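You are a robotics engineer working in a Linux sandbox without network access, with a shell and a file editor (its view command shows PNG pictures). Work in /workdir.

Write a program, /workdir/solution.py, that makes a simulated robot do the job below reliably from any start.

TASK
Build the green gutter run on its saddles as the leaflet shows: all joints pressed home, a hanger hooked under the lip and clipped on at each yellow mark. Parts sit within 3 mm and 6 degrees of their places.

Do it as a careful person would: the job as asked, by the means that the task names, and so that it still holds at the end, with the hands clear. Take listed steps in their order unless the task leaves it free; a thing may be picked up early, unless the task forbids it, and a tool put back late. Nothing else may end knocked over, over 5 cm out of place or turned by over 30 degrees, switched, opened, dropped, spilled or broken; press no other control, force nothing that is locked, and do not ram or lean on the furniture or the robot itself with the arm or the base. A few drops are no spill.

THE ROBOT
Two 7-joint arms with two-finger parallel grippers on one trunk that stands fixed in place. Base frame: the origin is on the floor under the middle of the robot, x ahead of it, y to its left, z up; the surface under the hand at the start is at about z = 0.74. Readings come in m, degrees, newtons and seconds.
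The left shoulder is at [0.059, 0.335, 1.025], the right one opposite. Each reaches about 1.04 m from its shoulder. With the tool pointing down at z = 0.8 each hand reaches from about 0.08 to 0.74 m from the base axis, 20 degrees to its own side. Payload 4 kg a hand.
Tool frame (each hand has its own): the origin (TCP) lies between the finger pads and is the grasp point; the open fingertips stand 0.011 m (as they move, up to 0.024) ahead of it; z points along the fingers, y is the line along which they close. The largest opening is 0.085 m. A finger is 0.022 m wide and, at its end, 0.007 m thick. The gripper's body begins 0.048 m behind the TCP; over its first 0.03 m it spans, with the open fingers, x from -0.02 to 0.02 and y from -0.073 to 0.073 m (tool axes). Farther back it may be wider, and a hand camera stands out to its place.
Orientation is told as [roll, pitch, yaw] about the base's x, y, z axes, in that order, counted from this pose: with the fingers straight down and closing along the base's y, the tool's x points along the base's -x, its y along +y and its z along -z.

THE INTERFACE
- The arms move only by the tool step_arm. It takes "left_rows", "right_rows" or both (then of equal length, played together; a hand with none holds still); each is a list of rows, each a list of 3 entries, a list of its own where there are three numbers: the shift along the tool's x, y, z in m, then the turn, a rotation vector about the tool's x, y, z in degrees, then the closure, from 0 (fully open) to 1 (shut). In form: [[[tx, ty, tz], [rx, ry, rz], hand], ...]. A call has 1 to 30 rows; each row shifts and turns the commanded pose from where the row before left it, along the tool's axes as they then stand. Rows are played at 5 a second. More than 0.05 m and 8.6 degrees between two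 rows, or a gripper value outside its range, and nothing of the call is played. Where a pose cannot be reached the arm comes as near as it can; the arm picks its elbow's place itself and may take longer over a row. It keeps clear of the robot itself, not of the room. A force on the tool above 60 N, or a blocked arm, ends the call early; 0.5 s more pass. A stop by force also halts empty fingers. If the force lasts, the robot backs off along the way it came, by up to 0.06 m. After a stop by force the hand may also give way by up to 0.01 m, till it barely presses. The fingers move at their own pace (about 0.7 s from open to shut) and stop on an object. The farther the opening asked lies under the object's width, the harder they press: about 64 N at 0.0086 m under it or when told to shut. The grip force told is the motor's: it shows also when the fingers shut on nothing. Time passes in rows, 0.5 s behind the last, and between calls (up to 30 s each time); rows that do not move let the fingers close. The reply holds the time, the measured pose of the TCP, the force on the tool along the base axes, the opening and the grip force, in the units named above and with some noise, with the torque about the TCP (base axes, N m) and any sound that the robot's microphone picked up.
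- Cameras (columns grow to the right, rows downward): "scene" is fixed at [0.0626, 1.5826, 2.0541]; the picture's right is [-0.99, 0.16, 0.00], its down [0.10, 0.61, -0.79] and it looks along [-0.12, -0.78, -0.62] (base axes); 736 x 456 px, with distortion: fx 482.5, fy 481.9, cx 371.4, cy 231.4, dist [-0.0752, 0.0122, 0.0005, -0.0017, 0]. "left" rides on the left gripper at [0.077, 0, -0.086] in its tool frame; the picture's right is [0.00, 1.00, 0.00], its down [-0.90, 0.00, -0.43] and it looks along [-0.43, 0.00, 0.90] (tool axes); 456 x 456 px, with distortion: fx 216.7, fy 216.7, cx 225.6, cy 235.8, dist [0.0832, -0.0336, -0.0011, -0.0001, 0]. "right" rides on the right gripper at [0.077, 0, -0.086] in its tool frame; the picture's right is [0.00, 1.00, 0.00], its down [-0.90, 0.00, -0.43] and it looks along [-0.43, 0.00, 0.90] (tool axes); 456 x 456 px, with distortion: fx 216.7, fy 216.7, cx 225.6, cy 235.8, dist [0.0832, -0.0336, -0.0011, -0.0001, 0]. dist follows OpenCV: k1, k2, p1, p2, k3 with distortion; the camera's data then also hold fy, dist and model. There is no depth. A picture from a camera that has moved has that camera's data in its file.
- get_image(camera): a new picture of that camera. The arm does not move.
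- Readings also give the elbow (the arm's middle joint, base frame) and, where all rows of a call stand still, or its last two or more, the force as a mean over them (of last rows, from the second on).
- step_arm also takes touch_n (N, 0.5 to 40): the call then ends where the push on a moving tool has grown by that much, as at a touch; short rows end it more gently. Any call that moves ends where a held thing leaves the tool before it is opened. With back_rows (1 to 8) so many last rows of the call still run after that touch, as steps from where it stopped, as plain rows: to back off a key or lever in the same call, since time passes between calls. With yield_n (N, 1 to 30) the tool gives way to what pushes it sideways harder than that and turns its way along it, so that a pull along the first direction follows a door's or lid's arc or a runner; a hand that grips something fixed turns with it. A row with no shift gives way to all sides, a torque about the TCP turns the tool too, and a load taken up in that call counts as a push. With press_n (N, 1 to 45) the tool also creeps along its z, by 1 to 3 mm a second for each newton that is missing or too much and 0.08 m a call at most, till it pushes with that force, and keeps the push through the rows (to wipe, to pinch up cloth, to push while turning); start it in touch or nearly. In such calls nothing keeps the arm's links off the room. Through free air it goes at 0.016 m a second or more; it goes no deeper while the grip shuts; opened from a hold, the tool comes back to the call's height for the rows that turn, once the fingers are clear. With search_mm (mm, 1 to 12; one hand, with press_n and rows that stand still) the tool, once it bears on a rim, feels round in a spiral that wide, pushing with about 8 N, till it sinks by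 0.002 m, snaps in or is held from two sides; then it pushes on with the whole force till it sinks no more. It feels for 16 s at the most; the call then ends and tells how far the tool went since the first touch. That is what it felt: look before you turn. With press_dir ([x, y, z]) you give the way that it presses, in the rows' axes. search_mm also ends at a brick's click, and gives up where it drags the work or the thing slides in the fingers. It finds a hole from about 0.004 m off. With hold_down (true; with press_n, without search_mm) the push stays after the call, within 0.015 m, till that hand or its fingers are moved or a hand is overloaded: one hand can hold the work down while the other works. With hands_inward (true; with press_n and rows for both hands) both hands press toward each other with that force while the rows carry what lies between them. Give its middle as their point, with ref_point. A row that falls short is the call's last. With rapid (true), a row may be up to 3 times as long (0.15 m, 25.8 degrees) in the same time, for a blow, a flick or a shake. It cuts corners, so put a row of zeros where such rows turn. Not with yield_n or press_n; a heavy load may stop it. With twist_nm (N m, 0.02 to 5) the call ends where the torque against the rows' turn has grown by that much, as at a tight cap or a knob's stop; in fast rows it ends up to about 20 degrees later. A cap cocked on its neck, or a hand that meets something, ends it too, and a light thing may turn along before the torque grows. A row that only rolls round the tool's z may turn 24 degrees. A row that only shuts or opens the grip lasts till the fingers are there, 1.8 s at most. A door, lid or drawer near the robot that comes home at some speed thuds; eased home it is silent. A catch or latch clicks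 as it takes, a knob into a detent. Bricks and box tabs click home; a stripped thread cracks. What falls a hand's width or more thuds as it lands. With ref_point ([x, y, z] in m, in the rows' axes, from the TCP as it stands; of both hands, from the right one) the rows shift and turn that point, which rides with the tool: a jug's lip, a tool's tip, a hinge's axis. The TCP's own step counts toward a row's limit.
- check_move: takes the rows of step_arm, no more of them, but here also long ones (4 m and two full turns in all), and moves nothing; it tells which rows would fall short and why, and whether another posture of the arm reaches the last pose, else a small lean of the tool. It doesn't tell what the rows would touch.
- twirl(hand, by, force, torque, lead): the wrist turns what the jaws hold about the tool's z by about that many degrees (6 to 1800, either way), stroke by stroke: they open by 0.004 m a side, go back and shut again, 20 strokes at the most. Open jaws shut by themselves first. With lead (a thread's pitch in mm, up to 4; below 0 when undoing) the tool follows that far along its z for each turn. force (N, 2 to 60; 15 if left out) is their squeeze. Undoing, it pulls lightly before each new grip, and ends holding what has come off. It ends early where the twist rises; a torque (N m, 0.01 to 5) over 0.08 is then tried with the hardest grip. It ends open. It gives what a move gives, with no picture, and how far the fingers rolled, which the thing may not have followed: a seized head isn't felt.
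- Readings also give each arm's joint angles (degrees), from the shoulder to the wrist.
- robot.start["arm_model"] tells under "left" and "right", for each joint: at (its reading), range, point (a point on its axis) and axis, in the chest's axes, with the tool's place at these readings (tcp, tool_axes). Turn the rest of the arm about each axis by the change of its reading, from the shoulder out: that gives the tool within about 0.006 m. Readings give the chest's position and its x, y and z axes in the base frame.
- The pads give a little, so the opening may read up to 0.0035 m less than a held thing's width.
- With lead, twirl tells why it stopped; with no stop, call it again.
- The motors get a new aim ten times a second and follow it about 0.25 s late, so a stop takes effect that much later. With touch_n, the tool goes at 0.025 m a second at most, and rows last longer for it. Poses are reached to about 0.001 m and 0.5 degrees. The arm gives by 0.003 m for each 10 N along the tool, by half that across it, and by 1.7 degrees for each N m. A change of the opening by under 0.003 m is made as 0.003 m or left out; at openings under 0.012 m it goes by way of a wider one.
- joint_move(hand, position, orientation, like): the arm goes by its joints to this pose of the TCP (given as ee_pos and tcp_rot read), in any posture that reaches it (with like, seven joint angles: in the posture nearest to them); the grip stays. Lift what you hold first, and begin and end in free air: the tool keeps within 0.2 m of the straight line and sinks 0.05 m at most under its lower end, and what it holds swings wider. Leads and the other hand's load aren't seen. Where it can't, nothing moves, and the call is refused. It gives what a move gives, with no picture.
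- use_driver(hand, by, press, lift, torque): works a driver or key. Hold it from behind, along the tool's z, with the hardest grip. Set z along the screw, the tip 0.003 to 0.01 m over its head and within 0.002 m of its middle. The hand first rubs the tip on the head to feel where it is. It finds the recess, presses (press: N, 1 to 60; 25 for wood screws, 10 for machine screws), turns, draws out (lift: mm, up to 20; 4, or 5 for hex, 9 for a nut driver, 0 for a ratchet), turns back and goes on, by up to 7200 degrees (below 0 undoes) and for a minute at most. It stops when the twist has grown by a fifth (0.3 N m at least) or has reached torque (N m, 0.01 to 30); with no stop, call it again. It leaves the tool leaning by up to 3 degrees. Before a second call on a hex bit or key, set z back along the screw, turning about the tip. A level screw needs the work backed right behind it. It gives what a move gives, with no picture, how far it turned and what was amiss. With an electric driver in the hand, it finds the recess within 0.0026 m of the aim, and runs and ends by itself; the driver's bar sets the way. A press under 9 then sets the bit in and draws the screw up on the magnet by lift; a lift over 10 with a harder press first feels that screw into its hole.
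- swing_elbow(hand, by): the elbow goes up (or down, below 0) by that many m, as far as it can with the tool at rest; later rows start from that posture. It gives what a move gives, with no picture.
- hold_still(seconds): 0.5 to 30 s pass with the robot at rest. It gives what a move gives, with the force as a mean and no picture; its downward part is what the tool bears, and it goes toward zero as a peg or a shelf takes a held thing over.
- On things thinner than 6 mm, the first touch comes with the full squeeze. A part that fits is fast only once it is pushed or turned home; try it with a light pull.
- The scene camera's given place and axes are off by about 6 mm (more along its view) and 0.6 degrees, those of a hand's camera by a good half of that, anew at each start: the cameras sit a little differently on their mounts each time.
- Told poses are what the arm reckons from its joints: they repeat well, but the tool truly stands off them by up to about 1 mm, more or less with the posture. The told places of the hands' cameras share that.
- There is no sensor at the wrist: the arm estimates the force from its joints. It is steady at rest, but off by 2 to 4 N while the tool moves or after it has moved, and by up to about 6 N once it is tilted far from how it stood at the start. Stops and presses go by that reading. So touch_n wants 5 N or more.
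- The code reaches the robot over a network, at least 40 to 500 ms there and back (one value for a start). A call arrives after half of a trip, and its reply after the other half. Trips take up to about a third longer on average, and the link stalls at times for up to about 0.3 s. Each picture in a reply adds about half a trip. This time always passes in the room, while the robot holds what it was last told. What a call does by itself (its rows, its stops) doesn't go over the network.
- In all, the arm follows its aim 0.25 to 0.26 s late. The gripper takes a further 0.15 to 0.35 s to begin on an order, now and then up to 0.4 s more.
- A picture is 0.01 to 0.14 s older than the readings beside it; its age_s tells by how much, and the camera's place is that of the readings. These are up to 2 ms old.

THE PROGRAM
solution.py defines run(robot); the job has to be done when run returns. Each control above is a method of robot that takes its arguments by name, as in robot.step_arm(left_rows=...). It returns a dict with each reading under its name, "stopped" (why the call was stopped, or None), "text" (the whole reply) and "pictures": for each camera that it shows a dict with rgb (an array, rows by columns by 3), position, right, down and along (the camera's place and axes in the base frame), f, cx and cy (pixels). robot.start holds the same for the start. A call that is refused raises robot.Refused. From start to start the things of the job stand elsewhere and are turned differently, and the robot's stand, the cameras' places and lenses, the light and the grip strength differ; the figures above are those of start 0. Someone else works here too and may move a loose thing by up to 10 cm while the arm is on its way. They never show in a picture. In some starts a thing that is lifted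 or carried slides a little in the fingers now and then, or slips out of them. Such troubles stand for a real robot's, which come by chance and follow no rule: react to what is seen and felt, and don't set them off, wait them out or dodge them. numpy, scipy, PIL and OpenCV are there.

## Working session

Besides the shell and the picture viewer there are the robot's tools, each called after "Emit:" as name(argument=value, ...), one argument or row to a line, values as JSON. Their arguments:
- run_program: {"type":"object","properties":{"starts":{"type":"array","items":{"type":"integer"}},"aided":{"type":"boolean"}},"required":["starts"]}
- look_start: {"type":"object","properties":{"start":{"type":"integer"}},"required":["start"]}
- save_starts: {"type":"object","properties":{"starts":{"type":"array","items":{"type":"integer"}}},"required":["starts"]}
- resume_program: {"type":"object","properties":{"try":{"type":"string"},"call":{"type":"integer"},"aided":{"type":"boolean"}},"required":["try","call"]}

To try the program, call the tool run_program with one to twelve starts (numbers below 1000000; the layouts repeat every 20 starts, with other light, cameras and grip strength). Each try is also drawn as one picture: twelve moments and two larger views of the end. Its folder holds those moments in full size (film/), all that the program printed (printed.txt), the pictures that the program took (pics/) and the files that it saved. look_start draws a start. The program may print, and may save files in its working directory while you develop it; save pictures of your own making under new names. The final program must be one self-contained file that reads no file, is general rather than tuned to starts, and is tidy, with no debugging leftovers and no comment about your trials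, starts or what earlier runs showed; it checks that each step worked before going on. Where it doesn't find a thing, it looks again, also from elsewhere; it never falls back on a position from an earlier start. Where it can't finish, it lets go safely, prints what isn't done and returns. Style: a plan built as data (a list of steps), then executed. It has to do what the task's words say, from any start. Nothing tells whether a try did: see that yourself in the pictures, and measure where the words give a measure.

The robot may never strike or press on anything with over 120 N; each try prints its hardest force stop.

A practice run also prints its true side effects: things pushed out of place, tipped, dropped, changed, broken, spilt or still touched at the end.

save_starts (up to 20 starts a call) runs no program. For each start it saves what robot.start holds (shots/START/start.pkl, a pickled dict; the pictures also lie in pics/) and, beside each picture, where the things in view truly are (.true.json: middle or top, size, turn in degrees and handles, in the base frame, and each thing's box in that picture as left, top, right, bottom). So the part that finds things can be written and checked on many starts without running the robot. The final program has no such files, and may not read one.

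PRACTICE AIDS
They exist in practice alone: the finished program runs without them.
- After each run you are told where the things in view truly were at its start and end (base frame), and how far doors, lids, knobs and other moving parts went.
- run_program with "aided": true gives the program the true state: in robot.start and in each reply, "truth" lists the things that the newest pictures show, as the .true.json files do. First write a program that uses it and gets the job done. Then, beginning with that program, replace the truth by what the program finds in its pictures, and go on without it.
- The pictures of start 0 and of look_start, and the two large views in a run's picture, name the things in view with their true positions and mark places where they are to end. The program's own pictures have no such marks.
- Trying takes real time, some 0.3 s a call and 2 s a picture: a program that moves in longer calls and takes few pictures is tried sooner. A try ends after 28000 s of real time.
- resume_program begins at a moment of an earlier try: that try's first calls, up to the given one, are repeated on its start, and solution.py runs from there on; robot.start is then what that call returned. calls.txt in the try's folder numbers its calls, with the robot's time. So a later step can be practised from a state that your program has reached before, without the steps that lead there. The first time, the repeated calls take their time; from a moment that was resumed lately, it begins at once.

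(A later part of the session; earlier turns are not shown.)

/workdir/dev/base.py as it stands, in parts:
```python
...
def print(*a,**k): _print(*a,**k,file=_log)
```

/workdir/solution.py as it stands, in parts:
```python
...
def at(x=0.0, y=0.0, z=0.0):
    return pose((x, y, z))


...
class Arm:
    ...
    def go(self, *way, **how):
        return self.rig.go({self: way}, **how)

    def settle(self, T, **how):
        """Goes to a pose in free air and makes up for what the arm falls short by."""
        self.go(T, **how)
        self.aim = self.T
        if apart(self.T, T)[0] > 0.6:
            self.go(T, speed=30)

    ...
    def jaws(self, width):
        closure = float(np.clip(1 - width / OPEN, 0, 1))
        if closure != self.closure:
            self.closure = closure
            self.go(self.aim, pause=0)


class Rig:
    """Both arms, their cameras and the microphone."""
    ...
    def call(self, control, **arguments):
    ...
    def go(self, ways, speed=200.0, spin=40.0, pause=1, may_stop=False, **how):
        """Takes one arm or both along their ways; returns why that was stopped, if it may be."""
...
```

```bash
cd /workdir && cat dev/lg.sh; dev/lg.sh 059_start17 30 56 170
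```

```text
#!/bin/bash
# lg.sh RUN_start from to : compact log by call number
f=$(ls -d /workdir/runs/$1*|head -1)/log.txt
awk -v a=$2 -v b=$3 '/^#/{n=substr($1,2)+0} n>=a&&n<=b' $f | grep -v " look " | sed -E 's/\[ +/[/g; s/ +/ /g; s/ \]/]/g; s/long gutter/run/' | cut -c1-${4:-200}
#31 [109] L[9.1 189. 120.5][-0.2 -0.2 89.8] F[2 -1 1] w85.0 d1.1 
 fit 0.84 n140 run [-0.2 0.4 44.6] [0. 0. -0.1] moved[-0.8 0.2 0.] err[-1.2 0.4 -0.4] y-90.0 t0
#33 [112] L[7.2 189.4 24.9][0.3 0.3 89.8] F[2 -3 0] w85.0 d0.4 
#34 [114] L[6.5 188.6 -5.][0.3 0.3 89.7] F[0 -3 1] w85.0 d1.0 
#35 [118] R[-67. -211.4 91.1][0.1 -0.2 270.2] F[2 2 0] w2.0 d0.7 
 follow 0.97 [0.9 0. 0.] joiner [-1.5 -198. 40.7] [0.1 -0.2 0.2] err[-0.5 1. -0.3] y0.0 t90
 fit 0.59 n71 run [0.4 0.7 44.6] [0. 0. -0.] moved[0.6 0.4 0.] err[-0.6 0.7 -0.4] y-90.0 t0
#37 [120] R[-66. -211.4 90.9][0.1 -0.2 269.6] F[1 1 0] w2.0 d0.6 
#38 [121] R[-66. -211. 91.7][0.1 0.4 270.2] F[2 2 0] w2.0 d0.5 
#39 [122] L[7.7 180.2 -5.5][0.3 0.3 89.8] F[2 0 -1] w85.0 d0.4 
#40 [125] R[-65.5 -173.4 92.4][0.1 0.2 270.] F[0 -4 1] w2.0 d1.0 
#41 [128] L[6.9 136.7 -5.2][0.2 0.3 89.7] F[-1 2 -2] w85.0 d1.1 R[-65.8 -216.7 91.9][0.1 0.3 270.1] F[-1 0 1] w2.0 d0.6 
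#42 [129] R[-65.8 -217.1 96.2][-0. 0.4 270.1] F[-1 -1 -2] w2.0 d0.8 
--- squeeze ['joiner'] real 219
#43 [131] L[7.3 135.2 -5.1][0.2 0.3 89.7] F[-1 2 0] w85.0 d0.4 R[-65.5 -216.1 96.5][-0.1 0.4 270.1] F[-1 -2 -2] w2.0 d1.0 
#44 [132] L[7. 132.6 -5.3][0.1 0.3 89.6] F[0 4 1] w85.0 d1.6 R[-65.7 -215.3 96.3][-0.2 0.4 269.8] F[-1 -5 0] w2.0 d2.0 
#45 [134] L[7.2 132. -5.5][-0.1 0.3 89.6] F[-1 8 2] w85.0 d4.9 R[-65.1 -215.7 95.8][-0.3 0.4 269.8] F[-2 -7 1] w2.0 d3.8 
#46 [135] L[7.4 131.6 -5.6][-0.3 0.2 89.5] F[-1 13 2] w85.0 d8.5 R[-65.1 -215.9 95.9][-0.3 0.4 269.8] F[-1 -10 0] w2.0 d5.1 
#47 [136] L[7.3 131.4 -5.6][-0.4 0.2 89.4] F[-2 17 3] w85.0 d12.3 R[-65.1 -216. 95.9][-0.3 0.3 269.8] F[-1 -11 0] w2.0 d6.2 
#48 [138] L[7.3 131.2 -5.7][-0.7 0.2 89.3] F[-2 22 4] w85.0 d16.1 R[-64.8 -215.8 96.1][-0.4 0.4 269.7] F[-3 -14 1] w2.0 d7.9 
#49 [139] L[7.3 131. -5.8][-0.8 0.2 89.3] F[-2 27 4] w85.0 d19.9 R[-64.7 -215.7 96.1][-0.5 0.5 269.7] F[-3 -16 1] w2.0 d8.8 
#50 [141] L[8. 129.7 -6.2][-1. 0.1 89.2] F[-2 32 2] w85.0 d22.6 R[-64.3 -216.1 96.1][-0.7 0.4 269.8] F[-3 -18 1] w2.0 d10.4 heard: snap
#51 [143] L[7.8 129.7 -6.6][-0.9 0.4 89.2] F[1 3 0] w85.0 d0.4 R[-64.3 -216.1 96.7][-0.7 0.4 269.8] F[-2 -2 0] w2.0 d0.6 
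#52 [146] L[7.6 192.4 -5.5][0.1 0.3 89.9] F[1 0 1] w85.0 d0.9 R[-65.4 -174. 93.6][-0.3 0.3 269.9] F[1 -2 0] w2.0 d0.5 
#53 [147] R[-65.4 -174. 93.6][-0.3 0.3 269.9] F[1 -2 0] w2.0 d0.5 
#54 [148] R[-65.4 -174. 93.7][-0.3 0.3 269.9] F[-1 -2 2] w17.9 d0.1 heard: pop
!!! put_joiner Trouble a joint has come apart
--- recover [] real 251
#55 [151] L[9.8 151.7 -6.5][-1.4 0.2 89.2] F[2 30 0] w85.0 d22.1 
#56 [153] R[-65.1 -216.1 97.4][-0.6 0.4 269.9] F[-1 0 -2] w17.9 d1.1 
```

```bash
cd /workdir && python3 -c "
import cv2
im=cv2.imread('runs/066_start200/pics/075_right.png')
c=im[230:456,120:330]
cv2.imwrite('pics/m.png',cv2.resize(c,None,fx=4,fy=4,interpolation=cv2.INTER_CUBIC))
"; cat runs/066_start200/calls.txt | tail -8
```

```text
54 145.8 s step_arm
55 147.0 s step_arm
56 148.7 s hold_still
57 148.8 s get_image
58 149.9 s step_arm
59 151.5 s hold_still
60 151.7 s get_image
61 153.0 s step_arm
```

View /workdir/pics/m.png

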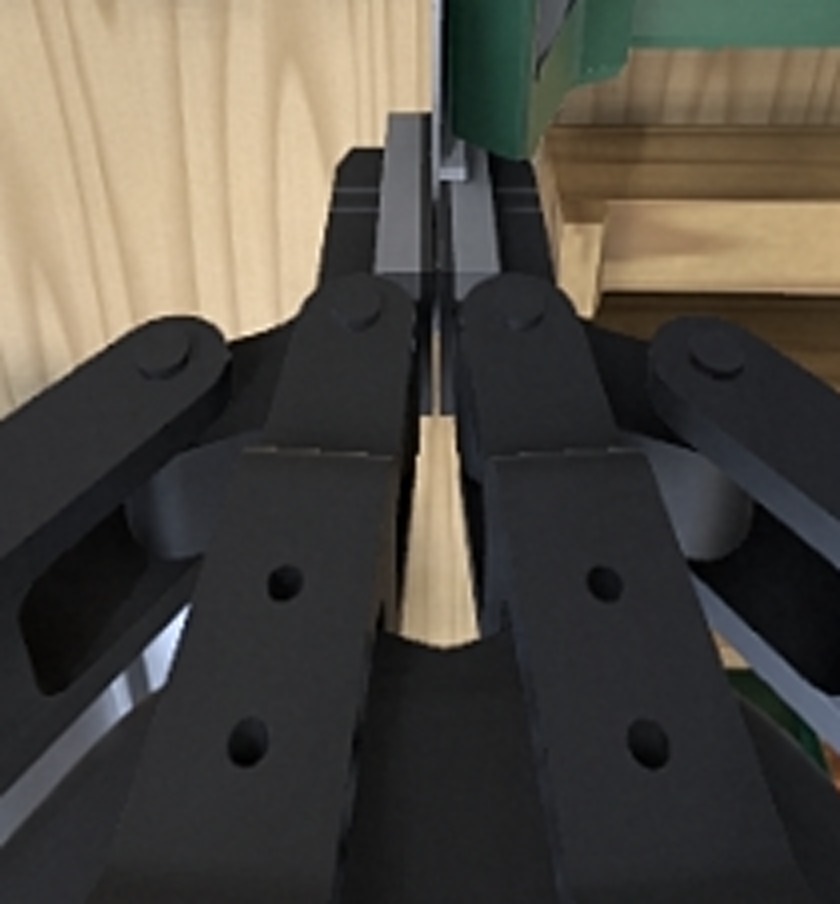

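```bash
cd /workdir && cat > /tmp/x.py <<'E'
def run(robot):
    rig=Rig(robot); R=rig.right; L=rig.left; R.closure=1.0
    def show(tag):
        rig.call('hold_still',seconds=0.5); n=rig.now
        r=robot.get_image(camera='right')
        print(tag,n['right_wrist_force'],n['right_torque'],n['right_gripper_width'],n['right_ee_pos'],[(t['centre'],t.get('tilt'),t.get('yaw')) for t in r['truth'] if 'joiner' in t['name'] or 'long' in t['name']],rig.pops)
    show('start')
    c=1-12.5/85
    rig.call('step_arm',right_rows=[[[0,0,0],[0,0,0],c]]); print(rig.now['text'][-400:]); show('12.5')
    if not rig.pops:
        for w in (15.6,18.7,22):
            rig.call('step_arm',right_rows=[[[0,0,0],[0,0,0],1-w/85]]); show(w)
E
(cat src/[a-f]_*.py | grep -v first_views; cat /tmp/x.py) > solution.py
```

```text
(no output)
```

Emit:
resume_program(
  try="063_start200",
  call=54,
  aided=true,
)

```text
start 200: the program ran to its end; ended at 150 s after 5 calls; force stops 0; side effects: none; picture: runs/067_start200/film.png
truly, at the start (base frame, m): long green gutter middle [0.52, 0.1, 0.833], turned -90.0 degrees; hidden hanger middle [0.357, 0.09, 0.773], turned -90.0 degrees; hidden hanger middle [0.332, 0.026, 0.773], turned -89.0 degrees; hidden hanger middle [0.357, -0.06, 0.773], turned -90.0 degrees; wire leaf strainer middle [0.341, 0.386, 0.789], turned -112.0 degrees; green slip joiner middle [0.357, -0.156, 0.799], turned 0.0 degrees; short green gutter middle [0.357, -0.33, 0.797], turned 0.0 degrees; green left-hand end cap middle [0.522, 0.368, 0.8], turned -180.0 degrees; green right-hand end cap middle [0.522, -0.365, 0.8], turned 0.0 degrees; drop outlet middle [0.301, 0.18, 0.768], turned 64.0 degrees; gutter kit board middle [0.45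, 0.0, 0.768], turned -90.0 degrees
truly, at the end (base frame, m): long green gutter middle [0.521, 0.099, 0.833], turned -90.0 degrees; hidden hanger middle [0.357, 0.09, 0.773], turned -90.0 degrees; hidden hanger middle [0.332, 0.026, 0.773], turned -89.0 degrees; hidden hanger middle [0.357, -0.06, 0.773], turned -90.0 degrees; wire leaf strainer middle [0.341, 0.386, 0.789], turned -112.0 degrees; green slip joiner middle [0.52, -0.062, 0.799], turned -1.0 degrees; short green gutter middle [0.357, -0.33, 0.797], turned 0.0 degrees; green left-hand end cap middle [0.522, 0.367, 0.8], turned -180.0 degrees; green right-hand end cap middle [0.522, -0.365, 0.8], turned 0.0 degrees; drop outlet middle [0.301, 0.18, 0.768], turned 64.0 degrees; clip middle [0.42, -0.06, 0.774], turned to -6.0 degrees (shut -6.0, open 25.0); gutter kit board middle [0.45, 0.0, 0.768], turned -90.0 degrees; clip middle [0.395, 0.027, 0.774], turned to -6.0 degrees (shut -6.0, open 25.0); clip middle [0.42, 0.09, 0.774], turned to -6.0 degrees (shut -6.0, open 25.0); gutter leaflet middle [0.819, 0.168, 0.873], turned -105.0 degrees; orange crew t-shirt middle [0.783, -0.302, 0.784], its own corners (two of the hem, then the upper outer ends) [[0.877, -0.294, 0.743], [0.773, -0.321, 0.742], [0.864, -0.173, 0.752], [0.852, -0.362, 0.741]], the middle of its top edge [0.673, -0.27, 0.744], 12% lying open
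truly, parts that move: clip turns from -6 (shut) to 25 (open) degrees: -6 at the start, -6 to -6 on the way, -6 at the end; clip turns from -6 (shut) to 25 (open) degrees: -6 at the start, -6 to -6 on the way, -6 at the end; clip turns from -6 (shut) to 25 (open) degrees: -6 at the start, -6 to -6 on the way, -6 at the end
start [2.4, 0.8, -2.8] [-0.53, 0.06, -0.14] 0.0019 [0.4544, -0.0753, 0.8794] [([0.521, 0.099, 0.835], 1, -90.0), ([0.52, -0.062, 0.831], 90, 0.0)] 0
t_mean force: [0.96, 0.21, -1.38]
right_torque: [0.12, 0.04, -0.01]
right_gripper_width: 0.0127
right_grasp_force: 0.0
right_joint angles: [-1.8, 47.1, -60.6, 94.7, 44.4, 65.4, 19.3]
right_elbow: [0.3639, -0.3478, 1.3161]
right joints allow a turn about the tool's z of: [290.0, -170.0]
chest position: [0.0, -0.0002, 1.0249]
chest axes: [[1.0, 0.0, 0.0], [0.0, 1.0, 0.0], [0.0, 0.0, 1.0]]
heard: pop
12.5 [0.1, -0.4, -1.0] [0.12, 0.04, -0.02] 0.0127 [0.4544, -0.0744, 0.8797] [([0.521, 0.099, 0.833], 0, -90.0), ([0.52, -0.062, 0.799], 90, -1.0)] 1
```

```bash
cd /workdir && cat > /tmp/h.py <<'E'
def setup(robot):
    rig=Rig(robot); R=rig.right; L=rig.left; R.closure=1.0
    def show(tag):
        rig.call('hold_still',seconds=0.5); n=rig.now
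        r=robot.get_image(camera='right')
        print(tag,n['right_wrist_force'],n['right_torque'],n['right_gripper_width'],n['right_ee_pos'],n['right_tcp_rot'],[(t['centre'],t.get('tilt'),t.get('yaw')) for t in r['truth'] if 'joiner' in t['name'] or 'long' in t['name']],rig.pops)
    return rig,R,L,show
E
cat > /tmp/x.py <<'E'
def run(robot):
    rig,R,L,show=setup(robot)
    try:
        T=R.T
        R.go(at(y=-15)@T,speed=15); show('-y15')
        R.go(at(y=-15,z=15)@T,speed=15); show('z15')
        R.go(at(y=-15,z=-5)@T,speed=15); show('z-5')
        R.go(at(y=-15,z=-1)@T,speed=15); show('z-1')
        R.jaws(18); show('open')
    except Trouble as t: print(t); show('end')
E
(cat src/[a-f]_*.py | grep -v first_views; cat /tmp/h.py /tmp/x.py) > solution.py
```

```text
(no output)
```

Emit:
resume_program(
  try="063_start200",
  call=54,
  aided=true,
)

```text
start 200: the program ran to its end; ended at 161 s after 15 calls; force stops 0; side effects: none; picture: runs/068_start200/film.png
truly, at the start (base frame, m): long green gutter middle [0.52, 0.1, 0.833], turned -90.0 degrees; hidden hanger middle [0.357, 0.09, 0.773], turned -90.0 degrees; hidden hanger middle [0.332, 0.026, 0.773], turned -89.0 degrees; hidden hanger middle [0.357, -0.06, 0.773], turned -90.0 degrees; wire leaf strainer middle [0.341, 0.386, 0.789], turned -112.0 degrees; green slip joiner middle [0.357, -0.156, 0.799], turned 0.0 degrees; short green gutter middle [0.357, -0.33, 0.797], turned 0.0 degrees; green left-hand end cap middle [0.522, 0.368, 0.8], turned -180.0 degrees; green right-hand end cap middle [0.522, -0.365, 0.8], turned 0.0 degrees; drop outlet middle [0.301, 0.18, 0.768], turned 64.0 degrees; gutter kit board middle [0.45, 0.0, 0.768], turned -90.0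 degrees
truly, at the end (base frame, m): long green gutter middle [0.52, 0.085, 0.833], turned -90.0 degrees; hidden hanger middle [0.357, 0.09, 0.773], turned -90.0 degrees; hidden hanger middle [0.332, 0.026, 0.773], turned -89.0 degrees; hidden hanger middle [0.357, -0.06, 0.773], turned -90.0 degrees; wire leaf strainer middle [0.341, 0.386, 0.789], turned -112.0 degrees; green slip joiner middle [0.521, -0.076, 0.831], turned 0.0 degrees; short green gutter middle [0.357, -0.33, 0.797], turned 0.0 degrees; green left-hand end cap middle [0.522, 0.367, 0.8], turned -180.0 degrees; green right-hand end cap middle [0.522, -0.365, 0.8], turned 0.0 degrees; drop outlet middle [0.301, 0.18, 0.768], turned 64.0 degrees; clip middle [0.42, -0.06, 0.774], turned to -6.0 degrees (shut -6.0, open 25.0); gutter kit board middle [0.45, 0.0, 0.768], turned -90.0 degrees; clip middle [0.395, 0.027, 0.774], turned to -6.0 degrees (shut -6.0, open 25.0); gutter leaflet middle [0.819, 0.168, 0.873], turned -105.0 degrees; orange crew t-shirt middle [0.783, -0.302, 0.784], its own corners (two of the hem, then the upper outer ends) [[0.877, -0.294, 0.743], [0.773, -0.321, 0.742], [0.864, -0.173, 0.752], [0.852, -0.362, 0.741]], the middle of its top edge [0.673, -0.27, 0.744], 12% lying open
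truly, parts that move: clip turns from -6 (shut) to 25 (open) degrees: -6 at the start, -6 to -6 on the way, -6 at the end; clip turns from -6 (shut) to 25 (open) degrees: -6 at the start, -6 to -6 on the way, -6 at the end
-y15 [0.6, -1.5, -2.6] [-0.13, 0.15, -0.04] 0.0019 [0.455, -0.0898, 0.8795] [-0.3, -0.3, -89.9] [([0.521, 0.085, 0.834], 1, -90.0), ([0.52, -0.077, 0.831], 90, 0.0)] 0
z15 [-0.9, -0.9, -3.3] [-0.2, 0.12, -0.02] 0.0019 [0.4543, -0.0903, 0.8946] [-0.4, 0.1, -89.8] [([0.519, 0.084, 0.85], 1, -90.0), ([0.519, -0.077, 0.846], 91, 0.0)] 0
z-5 [-0.6, -1.8, 1.8] [0.08, -0.1, 0.02] 0.0019 [0.4541, -0.0901, 0.8768] [0.0, 0.6, -89.9] [([0.52, 0.085, 0.835], 1, -90.0), ([0.52, -0.076, 0.829], 91, 0.0)] 0
z-1 [2.1, -1.0, -2.6] [-0.2, 0.22, -0.02] 0.0019 [0.4545, -0.09, 0.8784] [-0.2, 0.1, -90.0] [([0.521, 0.084, 0.834], 1, -90.0), ([0.52, -0.077, 0.83], 91, 0.0)] 0
open [1.1, -0.1, -0.8] [-0.04, 0.16, -0.01] 0.018 [0.4542, -0.0895, 0.8786] [-0.2, 0.1, -90.0] [([0.52, 0.085, 0.833], 0, -90.0), ([0.521, -0.076, 0.831], 90, 0.0)] 0
```

```bash
cd /workdir && cat > /tmp/x.py <<'E'
def run(robot):
    rig,R,L,show=setup(robot)
    try:
        T=R.T
        R.go(at(y=-4)@T,speed=15); show('-y4')
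        R.jaws(18); show('open')
        for dy,dz in ((0,0),(1,0),(1.5,0),(2,0),(0,-1),(0,-2),(1,-2),(0,-3)):
            R.settle(at(y=-4+dy,z=dz)@T); R.jaws(0); show(f'{dy} {dz}'); R.jaws(18)
    except Trouble as t: print(t); show('end')
E
(cat src/[a-f]_*.py | grep -v first_views; cat /tmp/h.py /tmp/x.py) > solution.py
```

```text
(no output)
```

Emit:
resume_program(
  try="063_start200",
  call=54,
  aided=true,
)

```text
start 200: the program ran to its end; ended at 151 s after 6 calls; force stops 0; side effects: none; picture: runs/069_start200/film.png
truly, at the start (base frame, m): long green gutter middle [0.52, 0.1, 0.833], turned -90.0 degrees; hidden hanger middle [0.357, 0.09, 0.773], turned -90.0 degrees; hidden hanger middle [0.332, 0.026, 0.773], turned -89.0 degrees; hidden hanger middle [0.357, -0.06, 0.773], turned -90.0 degrees; wire leaf strainer middle [0.341, 0.386, 0.789], turned -112.0 degrees; green slip joiner middle [0.357, -0.156, 0.799], turned 0.0 degrees; short green gutter middle [0.357, -0.33, 0.797], turned 0.0 degrees; green left-hand end cap middle [0.522, 0.368, 0.8], turned -180.0 degrees; green right-hand end cap middle [0.522, -0.365, 0.8], turned 0.0 degrees; drop outlet middle [0.301, 0.18, 0.768], turned 64.0 degrees; gutter kit board middle [0.45, 0.0, 0.768], turned -90.0 degrees
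truly, at the end (base frame, m): long green gutter middle [0.52, 0.095, 0.833], turned -90.0 degrees; hidden hanger middle [0.357, 0.09, 0.773], turned -90.0 degrees; hidden hanger middle [0.332, 0.026, 0.773], turned -89.0 degrees; hidden hanger middle [0.357, -0.06, 0.773], turned -90.0 degrees; wire leaf strainer middle [0.341, 0.386, 0.789], turned -112.0 degrees; green slip joiner middle [0.52, -0.066, 0.799], turned 0.0 degrees; short green gutter middle [0.357, -0.33, 0.797], turned 0.0 degrees; green left-hand end cap middle [0.522, 0.367, 0.8], turned -180.0 degrees; green right-hand end cap middle [0.522, -0.365, 0.8], turned 0.0 degrees; drop outlet middle [0.301, 0.18, 0.768], turned 64.0 degrees; clip middle [0.42, -0.06, 0.774], turned to -6.0 degrees (shut -6.0, open 25.0); gutter kit board middle [0.45, 0.0, 0.768], turned -90.0 degrees; clip middle [0.395, 0.027, 0.774], turned to -6.0 degrees (shut -6.0, open 25.0); gutter leaflet middle [0.819, 0.168, 0.873], turned -105.0 degrees; orange crew t-shirt middle [0.783, -0.302, 0.784], its own corners (two of the hem, then the upper outer ends) [[0.877, -0.294, 0.743], [0.773, -0.321, 0.742], [0.864, -0.173, 0.752], [0.852, -0.362, 0.741]], the middle of its top edge [0.673, -0.27, 0.744], 12% lying open
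truly, parts that move: clip turns from -6 (shut) to 25 (open) degrees: -6 at the start, -6 to -6 on the way, -6 at the end; clip turns from -6 (shut) to 25 (open) degrees: -6 at the start, -6 to -6 on the way, -6 at the end
-y4 [2.1, -1.0, -1.5] [-0.25, 0.29, -0.04] 0.0019 [0.4547, -0.0792, 0.879] [-0.2, -0.3, -90.0] [([0.52, 0.095, 0.834], 1, -90.0), ([0.52, -0.066, 0.831], 91, 0.0)] 0
a joint has come apart
end [0.4, -0.8, 0.5] [0.15, 0.09, 0.03] 0.018 [0.4546, -0.0793, 0.8798] [-0.1, 0.2, -90.0] [([0.52, 0.095, 0.833], 0, -90.0), ([0.52, -0.066, 0.799], 90, 0.0)] 1
```

```bash
cd /workdir && cat > /tmp/x.py <<'E'
def run(robot):
    rig,R,L,show=setup(robot)
    try:
        T=R.T
        rig.call('hold_still',seconds=20); show('wait')
        R.jaws(18); show('open')
        for dy,dz in ((0,0),(1,0),(1.5,0),(2,0),(0,-1),(0,-2),(1,-2),(0,-3)):
            R.settle(at(y=dy,z=dz)@T); R.jaws(0); show(f'{dy} {dz}'); R.jaws(18)
    except Trouble as t: print(t); show('end')
E
(cat src/[a-f]_*.py | grep -v first_views; cat /tmp/h.py /tmp/x.py) > solution.py
```

```text
(no output)
```

Emit:
resume_program(
  try="063_start200",
  call=54,
  aided=true,
)

```text
start 200: the program ran to its end; ended at 170 s after 6 calls; force stops 0; side effects: none; picture: runs/070_start200/film.png
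truly, at the start (base frame, m): long green gutter middle [0.52, 0.1, 0.833], turned -90.0 degrees; hidden hanger middle [0.357, 0.09, 0.773], turned -90.0 degrees; hidden hanger middle [0.332, 0.026, 0.773], turned -89.0 degrees; hidden hanger middle [0.357, -0.06, 0.773], turned -90.0 degrees; wire leaf strainer middle [0.341, 0.386, 0.789], turned -112.0 degrees; green slip joiner middle [0.357, -0.156, 0.799], turned 0.0 degrees; short green gutter middle [0.357, -0.33, 0.797], turned 0.0 degrees; green left-hand end cap middle [0.522, 0.368, 0.8], turned -180.0 degrees; green right-hand end cap middle [0.522, -0.365, 0.8], turned 0.0 degrees; drop outlet middle [0.301, 0.18, 0.768], turned 64.0 degrees; gutter kit board middle [0.45, 0.0, 0.768], turned -90.0 degrees
truly, at the end (base frame, m): long green gutter middle [0.521, 0.099, 0.833], turned -90.0 degrees; hidden hanger middle [0.357, 0.09, 0.773], turned -90.0 degrees; hidden hanger middle [0.332, 0.026, 0.773], turned -89.0 degrees; hidden hanger middle [0.357, -0.06, 0.773], turned -90.0 degrees; wire leaf strainer middle [0.341, 0.386, 0.789], turned -112.0 degrees; green slip joiner middle [0.522, -0.062, 0.799], turned -1.0 degrees; short green gutter middle [0.357, -0.33, 0.797], turned 0.0 degrees; green left-hand end cap middle [0.522, 0.367, 0.8], turned -180.0 degrees; green right-hand end cap middle [0.522, -0.365, 0.8], turned 0.0 degrees; drop outlet middle [0.301, 0.18, 0.768], turned 64.0 degrees; clip middle [0.42, -0.06, 0.774], turned to -6.0 degrees (shut -6.0, open 25.0); gutter kit board middle [0.45, 0.0, 0.768], turned -90.0 degrees; clip middle [0.395, 0.027, 0.774], turned to -6.0 degrees (shut -6.0, open 25.0); clip middle [0.42, 0.09, 0.774], turned to -6.0 degrees (shut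 -6.0, open 25.0); gutter leaflet middle [0.819, 0.168, 0.873], turned -105.0 degrees; orange crew t-shirt middle [0.783, -0.302, 0.784], its own corners (two of the hem, then the upper outer ends) [[0.877, -0.294, 0.743], [0.773, -0.321, 0.742], [0.864, -0.173, 0.752], [0.852, -0.362, 0.741]], the middle of its top edge [0.673, -0.27, 0.744], 12% lying open
truly, parts that move: clip turns from -6 (shut) to 25 (open) degrees: -6 at the start, -6 to -6 on the way, -6 at the end; clip turns from -6 (shut) to 25 (open) degrees: -6 at the start, -6 to -6 on the way, -6 at the end; clip turns from -6 (shut) to 25 (open) degrees: -6 at the start, -6 to -6 on the way, -6 at the end
wait [2.2, 1.0, -2.5] [-0.46, 0.05, -0.13] 0.0019 [0.4543, -0.0752, 0.8795] [-0.2, -0.3, -90.0] [([0.521, 0.099, 0.834], 0, -90.0), ([0.52, -0.062, 0.831], 90, 0.0)] 0
a joint has come apart
end [0.4, -0.7, -0.2] [-0.02, -0.02, 0.0] 0.018 [0.4543, -0.0753, 0.8795] [0.0, 0.2, -90.0] [([0.521, 0.099, 0.833], 0, -90.0), ([0.522, -0.062, 0.799], 90, -1.0)] 1
```

```bash
cd /workdir && tail -3 runs/068_start200/calls.txt; cat > /tmp/x.py <<'E'
def run(robot):
    rig,R,L,show=setup(robot); R.closure=1-18/85
    try:
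        T=R.T
        for dy,dz in ((0,0),(0,0),(0,1),(0,2),(0,3),(-1,2),(-2,2),(-4,2),(-1,0),(-2,0),(0,-1),(0,-2),(0,-3),(1,2),(1.5,2),(1,0),(1.5,0)):
            R.settle(at(y=dy,z=dz)@T); R.jaws(0); show(f'{dy} {dz}'); R.jaws(18)
    except Trouble as t: print(t); show('end')
E
(cat src/[a-f]_*.py | grep -v first_views; cat /tmp/h.py /tmp/x.py) > solution.py
```

```text
67 159.6 s step_arm
68 160.7 s hold_still
69 160.8 s get_image
```

Emit:
resume_program(
  try="068_start200",
  call=69,
  aided=true,
)

```text
start 200: the program ran to its end; ended at 258 s after 96 calls; force stops 0; side effects: none; picture: runs/071_start200/film.png
truly, at the start (base frame, m): long green gutter middle [0.52, 0.1, 0.833], turned -90.0 degrees; hidden hanger middle [0.357, 0.09, 0.773], turned -90.0 degrees; hidden hanger middle [0.332, 0.026, 0.773], turned -89.0 degrees; hidden hanger middle [0.357, -0.06, 0.773], turned -90.0 degrees; wire leaf strainer middle [0.341, 0.386, 0.789], turned -112.0 degrees; green slip joiner middle [0.357, -0.156, 0.799], turned 0.0 degrees; short green gutter middle [0.357, -0.33, 0.797], turned 0.0 degrees; green left-hand end cap middle [0.522, 0.368, 0.8], turned -180.0 degrees; green right-hand end cap middle [0.522, -0.365, 0.8], turned 0.0 degrees; drop outlet middle [0.301, 0.18, 0.768], turned 64.0 degrees; gutter kit board middle [0.45, 0.0, 0.768], turned -90.0 degrees
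truly, at the end (base frame, m): long green gutter middle [0.52, 0.088, 0.833], turned -90.0 degrees; hidden hanger middle [0.357, 0.09, 0.773], turned -90.0 degrees; hidden hanger middle [0.332, 0.026, 0.773], turned -89.0 degrees; hidden hanger middle [0.357, -0.06, 0.773], turned -90.0 degrees; wire leaf strainer middle [0.341, 0.386, 0.789], turned -112.0 degrees; green slip joiner middle [0.52, -0.073, 0.831], turned 0.0 degrees; short green gutter middle [0.357, -0.33, 0.797], turned 0.0 degrees; green left-hand end cap middle [0.522, 0.367, 0.8], turned -180.0 degrees; green right-hand end cap middle [0.522, -0.365, 0.8], turned 0.0 degrees; drop outlet middle [0.301, 0.18, 0.768], turned 64.0 degrees; clip middle [0.42, -0.06, 0.774], turned to -6.0 degrees (shut -6.0, open 25.0); gutter kit board middle [0.45, 0.0, 0.768], turned -90.0 degrees; clip middle [0.395, 0.027, 0.774], turned to -6.0 degrees (shut -6.0, open 25.0); gutter leaflet middle [0.819, 0.168, 0.873], turned -105.0 degrees; orange crew t-shirt middle [0.783, -0.302, 0.784], its own corners (two of the hem, then the upper outer ends) [[0.877, -0.294, 0.743], [0.773, -0.321, 0.742], [0.864, -0.173, 0.752], [0.852, -0.362, 0.741]], the middle of its top edge [0.673, -0.27, 0.744], 12% lying open
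truly, parts that move: clip turns from -6 (shut) to 25 (open) degrees: -6 at the start, -6 to -6 on the way, -6 at the end; clip turns from -6 (shut) to 25 (open) degrees: -6 at the start, -6 to -6 on the way, -6 at the end
 0.831], 90, 0.0)] 0
0 1 [2.3, 1.3, 0.5] [-0.03, 0.02, -0.05] 0.0019 [0.4542, -0.0896, 0.88] [-0.3, 0.1, -89.9] [([0.52, 0.085, 0.833], 0, -90.0), ([0.52, -0.076, 0.831], 90, 0.0)] 0
0 2 [2.1, 0.4, 0.3] [-0.07, -0.06, -0.12] 0.0019 [0.4539, -0.0893, 0.8799] [-0.1, 0.1, -90.1] [([0.52, 0.085, 0.833], 0, -90.0), ([0.52, -0.076, 0.831], 90, 0.0)] 0
0 3 [1.6, -0.9, 0.3] [0.03, -0.04, -0.13] 0.0019 [0.4538, -0.0896, 0.8811] [-0.1, 0.1, -90.2] [([0.521, 0.085, 0.833], 0, -90.0), ([0.52, -0.076, 0.831], 90, 0.0)] 0
-1 2 [1.1, -0.6, -1.0] [0.09, 0.08, -0.15] 0.0019 [0.4546, -0.0909, 0.8799] [-0.1, 0.1, -89.8] [([0.52, 0.085, 0.833], 0, -90.0), ([0.52, -0.076, 0.831], 90, 0.0)] 0
-2 2 [-0.2, -0.5, -0.6] [-0.02, -0.15, 0.15] 0.0025 [0.4544, -0.0919, 0.8798] [-0.4, 0.3, -90.3] [([0.52, 0.085, 0.833], 0, -90.0), ([0.52, -0.076, 0.831], 90, 0.0)] 0
-4 2 [1.4, -0.4, -0.2] [0.07, -0.03, -0.41] 0.0031 [0.4539, -0.0945, 0.8806] [0.1, 0.1, -90.4] [([0.52, 0.085, 0.833], 0, -90.0), ([0.52, -0.076, 0.831], 90, 0.0)] 0
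-1 0 [1.1, -0.1, 0.1] [-0.11, 0.02, 0.01] 0.0019 [0.4542, -0.0907, 0.8786] [-0.2, 0.1, -90.1] [([0.521, 0.085, 0.833], 0, -90.0), ([0.52, -0.076, 0.831], 90, 0.0)] 0
-2 0 [1.3, -1.2, -0.6] [0.37, 0.11, 0.0] 0.0019 [0.4543, -0.0917, 0.8786] [-0.1, 0.1, -90.0] [([0.52, 0.085, 0.833], 0, -90.0), ([0.52, -0.076, 0.831], 90, 0.0)] 0
0 -1 [0.7, -1.0, 3.5] [0.14, 0.08, 0.01] 0.0019 [0.4541, -0.0901, 0.8782] [0.0, 0.1, -90.1] [([0.52, 0.085, 0.834], 0, -90.0), ([0.52, -0.076, 0.831], 90, 0.0)] 0
0 -2 [0.0, -1.3, 4.1] [0.11, -0.14, -0.14] 0.0019 [0.4549, -0.09, 0.878] [-0.1, 0.0, -89.9] [([0.521, 0.086, 0.834], 1, -90.0), ([0.521, -0.075, 0.831], 90, 0.0)] 0
0 -3 [0.5, -1.0, 3.1] [0.0, 0.03, -0.01] 0.0019 [0.4548, -0.0898, 0.876] [-0.2, 0.0, -90.3] [([0.522, 0.086, 0.836], 2, -90.0), ([0.521, -0.075, 0.829], 92, 0.0)] 0
1 2 [0.8, 0.2, 0.9] [-0.04, 0.03, -0.05] 0.0019 [0.4545, -0.0885, 0.8798] [-0.2, 0.1, -90.5] [([0.521, 0.088, 0.833], 0, -90.0), ([0.52, -0.073, 0.831], 90, 0.0)] 0
1.5 2 [0.3, 1.9, 0.1] [-0.23, -0.28, -0.09] 0.0019 [0.4539, -0.0883, 0.8809] [-0.1, 0.1, -90.1] [([0.521, 0.088, 0.833], 0, -90.0), ([0.52, -0.073, 0.831], 90, 0.0)] 0
1 0 [-0.1, 0.0, 0.6] [0.07, -0.11, 0.02] 0.0019 [0.454, -0.0879, 0.879] [-0.1, 0.0, -90.2] [([0.521, 0.088, 0.833], 0, -90.0), ([0.52, -0.074, 0.831], 90, 0.0)] 0
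1.5 0 [0.8, -1.1, 2.0] [0.14, -0.02, 0.09] 0.0019 [0.4541, -0.0879, 0.8787] [-0.4, 0.2, -90.2] [([0.521, 0.088, 0.833], 0, -90.0), ([0.52, -0.073, 0.831], 90, 0.0)] 0
```

```bash
cd /workdir && cat > /tmp/x.py <<'E'
def run(robot):
    rig,R,L,show=setup(robot)
    try:
        T=R.T
        R.go(at(z=15)@T,speed=15); show('z15')
        R.go(at(z=-1)@T,speed=15); show('z-1')
        R.jaws(18); show('open')
    except Trouble as t: print(t); show('end')
E
(cat src/[a-f]_*.py | grep -v first_views; cat /tmp/h.py /tmp/x.py) > solution.py
```

```text
(no output)
```

Emit:
resume_program(
  try="063_start200",
  call=54,
  aided=true,
)

```text
start 200: the program ran to its end; ended at 155 s after 9 calls; force stops 0; side effects: none; picture: runs/072_start200/film.png
truly, at the start (base frame, m): long green gutter middle [0.52, 0.1, 0.833], turned -90.0 degrees; hidden hanger middle [0.357, 0.09, 0.773], turned -90.0 degrees; hidden hanger middle [0.332, 0.026, 0.773], turned -89.0 degrees; hidden hanger middle [0.357, -0.06, 0.773], turned -90.0 degrees; wire leaf strainer middle [0.341, 0.386, 0.789], turned -112.0 degrees; green slip joiner middle [0.357, -0.156, 0.799], turned 0.0 degrees; short green gutter middle [0.357, -0.33, 0.797], turned 0.0 degrees; green left-hand end cap middle [0.522, 0.368, 0.8], turned -180.0 degrees; green right-hand end cap middle [0.522, -0.365, 0.8], turned 0.0 degrees; drop outlet middle [0.301, 0.18, 0.768], turned 64.0 degrees; gutter kit board middle [0.45, 0.0, 0.768], turned -90.0 degrees
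truly, at the end (base frame, m): long green gutter middle [0.52, 0.1, 0.833], turned -90.0 degrees; hidden hanger middle [0.357, 0.09, 0.773], turned -90.0 degrees; hidden hanger middle [0.332, 0.026, 0.773], turned -89.0 degrees; hidden hanger middle [0.357, -0.06, 0.773], turned -90.0 degrees; wire leaf strainer middle [0.341, 0.386, 0.789], turned -112.0 degrees; green slip joiner middle [0.52, -0.062, 0.799], turned 0.0 degrees; short green gutter middle [0.357, -0.33, 0.797], turned 0.0 degrees; green left-hand end cap middle [0.522, 0.367, 0.8], turned -180.0 degrees; green right-hand end cap middle [0.522, -0.365, 0.8], turned 0.0 degrees; drop outlet middle [0.301, 0.18, 0.768], turned 64.0 degrees; clip middle [0.42, -0.06, 0.774], turned to -6.0 degrees (shut -6.0, open 25.0); gutter kit board middle [0.45, 0.0, 0.768], turned -90.0 degrees; clip middle [0.395, 0.027, 0.774], turned to -6.0 degrees (shut -6.0, open 25.0); clip middle [0.42, 0.09, 0.774], turned to -6.0 degrees (shut -6.0, open 25.0); gutter leaflet middle [0.819, 0.168, 0.873], turned -105.0 degrees; orange crew t-shirt middle [0.783, -0.302, 0.784], its own corners (two of the hem, then the upper outer ends) [[0.877, -0.294, 0.743], [0.773, -0.321, 0.742], [0.864, -0.173, 0.752], [0.852, -0.362, 0.741]], the middle of its top edge [0.673, -0.27, 0.744], 12% lying open
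truly, parts that move: clip turns from -6 (shut) to 25 (open) degrees: -6 at the start, -6 to -6 on the way, -6 at the end; clip turns from -6 (shut) to 25 (open) degrees: -6 at the start, -6 to -6 on the way, -6 at the end; clip turns from -6 (shut) to 25 (open) degrees: -6 at the start, -6 to -6 on the way, -6 at the end
z15 [0.2, -1.3, -3.5] [-0.08, 0.17, -0.05] 0.0019 [0.4543, -0.0751, 0.8952] [-0.3, 0.1, -89.9] [([0.519, 0.1, 0.851], 1, -90.0), ([0.52, -0.061, 0.847], 91, 0.0)] 0
z-1 [1.9, -1.1, -1.8] [-0.21, 0.33, 0.03] 0.0019 [0.4548, -0.0755, 0.8787] [-0.2, 0.1, -89.9] [([0.52, 0.099, 0.835], 1, -90.0), ([0.52, -0.062, 0.831], 91, 0.0)] 0
a joint has come apart
end [1.5, -0.6, -0.8] [0.1, 0.19, 0.0] 0.018 [0.4546, -0.0751, 0.8788] [-0.2, 0.1, -89.9] [([0.52, 0.1, 0.833], 0, -90.0), ([0.52, -0.062, 0.799], 90, 0.0)] 1
```

```bash
cd /workdir && cat > /tmp/x.py <<'E'
def run(robot):
    rig,R,L,show=setup(robot)
    show('start'); print(L.T[:3,3],L.force)
    L.go(at(y=-7)@L.T,speed=15); show('pinch'); print(L.T[:3,3],L.force)
    try:
        R.jaws(18); show('open')
    except Trouble as t: print(t); show('popped')
    print(L.T[:3,3],L.force)
    try:
        R.jaws(0); show('shut'); R.jaws(18); show('open')
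    except Trouble as t: print(t); show('end')
E
(cat src/[a-f]_*.py | grep -v first_views; cat /tmp/h.py /tmp/x.py) > solution.py
```

```text
(no output)
```

Emit:
resume_program(
  try="063_start200",
  call=51,
  aided=true,
)

```text
start 200: the program ran to its end; ended at 153 s after 14 calls; force stops 0; side effects: run long is still touched; picture: runs/073_start200/film.png
truly, at the start (base frame, m): long green gutter middle [0.52, 0.1, 0.833], turned -90.0 degrees; hidden hanger middle [0.357, 0.09, 0.773], turned -90.0 degrees; hidden hanger middle [0.332, 0.026, 0.773], turned -89.0 degrees; hidden hanger middle [0.357, -0.06, 0.773], turned -90.0 degrees; wire leaf strainer middle [0.341, 0.386, 0.789], turned -112.0 degrees; green slip joiner middle [0.357, -0.156, 0.799], turned 0.0 degrees; short green gutter middle [0.357, -0.33, 0.797], turned 0.0 degrees; green left-hand end cap middle [0.522, 0.368, 0.8], turned -180.0 degrees; green right-hand end cap middle [0.522, -0.365, 0.8], turned 0.0 degrees; drop outlet middle [0.301, 0.18, 0.768], turned 64.0 degrees; gutter kit board middle [0.45, 0.0, 0.768], turned -90.0 degrees
truly, at the end (base frame, m): long green gutter middle [0.522, 0.057, 0.834], turned -90.0 degrees; hidden hanger middle [0.357, 0.09, 0.773], turned -90.0 degrees; hidden hanger middle [0.332, 0.026, 0.773], turned -89.0 degrees; hidden hanger middle [0.357, -0.06, 0.773], turned -90.0 degrees; wire leaf strainer middle [0.341, 0.386, 0.789], turned -112.0 degrees; green slip joiner middle [0.522, -0.105, 0.833], turned 0.0 degrees; short green gutter middle [0.357, -0.33, 0.797], turned 0.0 degrees; green left-hand end cap middle [0.522, 0.367, 0.8], turned -180.0 degrees; green right-hand end cap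 middle [0.522, -0.366, 0.8], turned 0.0 degrees; drop outlet middle [0.301, 0.18, 0.768], turned 64.0 degrees; clip middle [0.42, -0.06, 0.774], turned to -6.0 degrees (shut -6.0, open 25.0); gutter kit board middle [0.45, 0.0, 0.768], turned -90.0 degrees; clip middle [0.395, 0.026, 0.774], turned to -6.0 degrees (shut -6.0, open 25.0); gutter leaflet middle [0.819, 0.168, 0.873], turned -105.0 degrees; orange crew t-shirt middle [0.783, -0.302, 0.784], its own corners (two of the hem, then the upper outer ends) [[0.877, -0.294, 0.743], [0.773, -0.321, 0.742], [0.864, -0.173, 0.752], [0.852, -0.362, 0.741]], the middle of its top edge [0.673, -0.27, 0.744], 12% lying open
truly, parts that move: clip turns from -6 (shut) to 25 (open) degrees: -6 at the start, -6 to -6 on the way, -6 at the end; clip turns from -6 (shut) to 25 (open) degrees: -6 at the start, -6 to -6 on the way, -6 at the end; clip turns from -6 (shut) to 25 (open) degrees: -6 at the start, -6 to -6 on the way, -6 at the end
start [1.6, 2.3, -1.3] [0.01, 0.02, 0.11] 0.0019 [0.456, -0.1168, 0.8815] [-0.3, -1.2, -90.1] [([0.522, 0.057, 0.834], 0, -90.0), ([0.522, -0.104, 0.833], 90, 0.0)] 0
[528.9 228.8 780.1] [-1.   1.8 -0.4]
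pinch [1.7, 0.8, -1.6] [0.2, 0.03, 0.15] 0.0019 [0.456, -0.117, 0.8815] [-0.3, -1.1, -90.0] [([0.522, 0.057, 0.834], 0, -90.0), ([0.522, -0.105, 0.833], 90, 0.0)] 0
[529.1 228.5 780. ] [-1.4 10.9  0.3]
open [1.0, -0.1, -0.5] [-0.03, 0.13, 0.03] 0.018 [0.456, -0.1167, 0.8815] [-0.5, -1.6, -90.0] [([0.522, 0.057, 0.834], 0, -90.0), ([0.522, -0.105, 0.833], 90, 0.0)] 0
[529.2 228.4 780. ] [-1.3 10.6  0.1]
shut [1.2, -1.5, -0.3] [0.08, 0.18, 0.09] 0.0019 [0.456, -0.1169, 0.8814] [-0.2, -1.2, -90.0] [([0.522, 0.057, 0.834], 0, -90.0), ([0.522, -0.105, 0.833], 90, 0.0)] 0
open [0.7, 0.7, -0.7] [-0.11, 0.05, 0.09] 0.018 [0.4563, -0.1173, 0.8819] [-0.2, -1.4, -90.2] [([0.522, 0.057, 0.834], 0, -90.0), ([0.522, -0.105, 0.833], 90, 0.0)] 0
```

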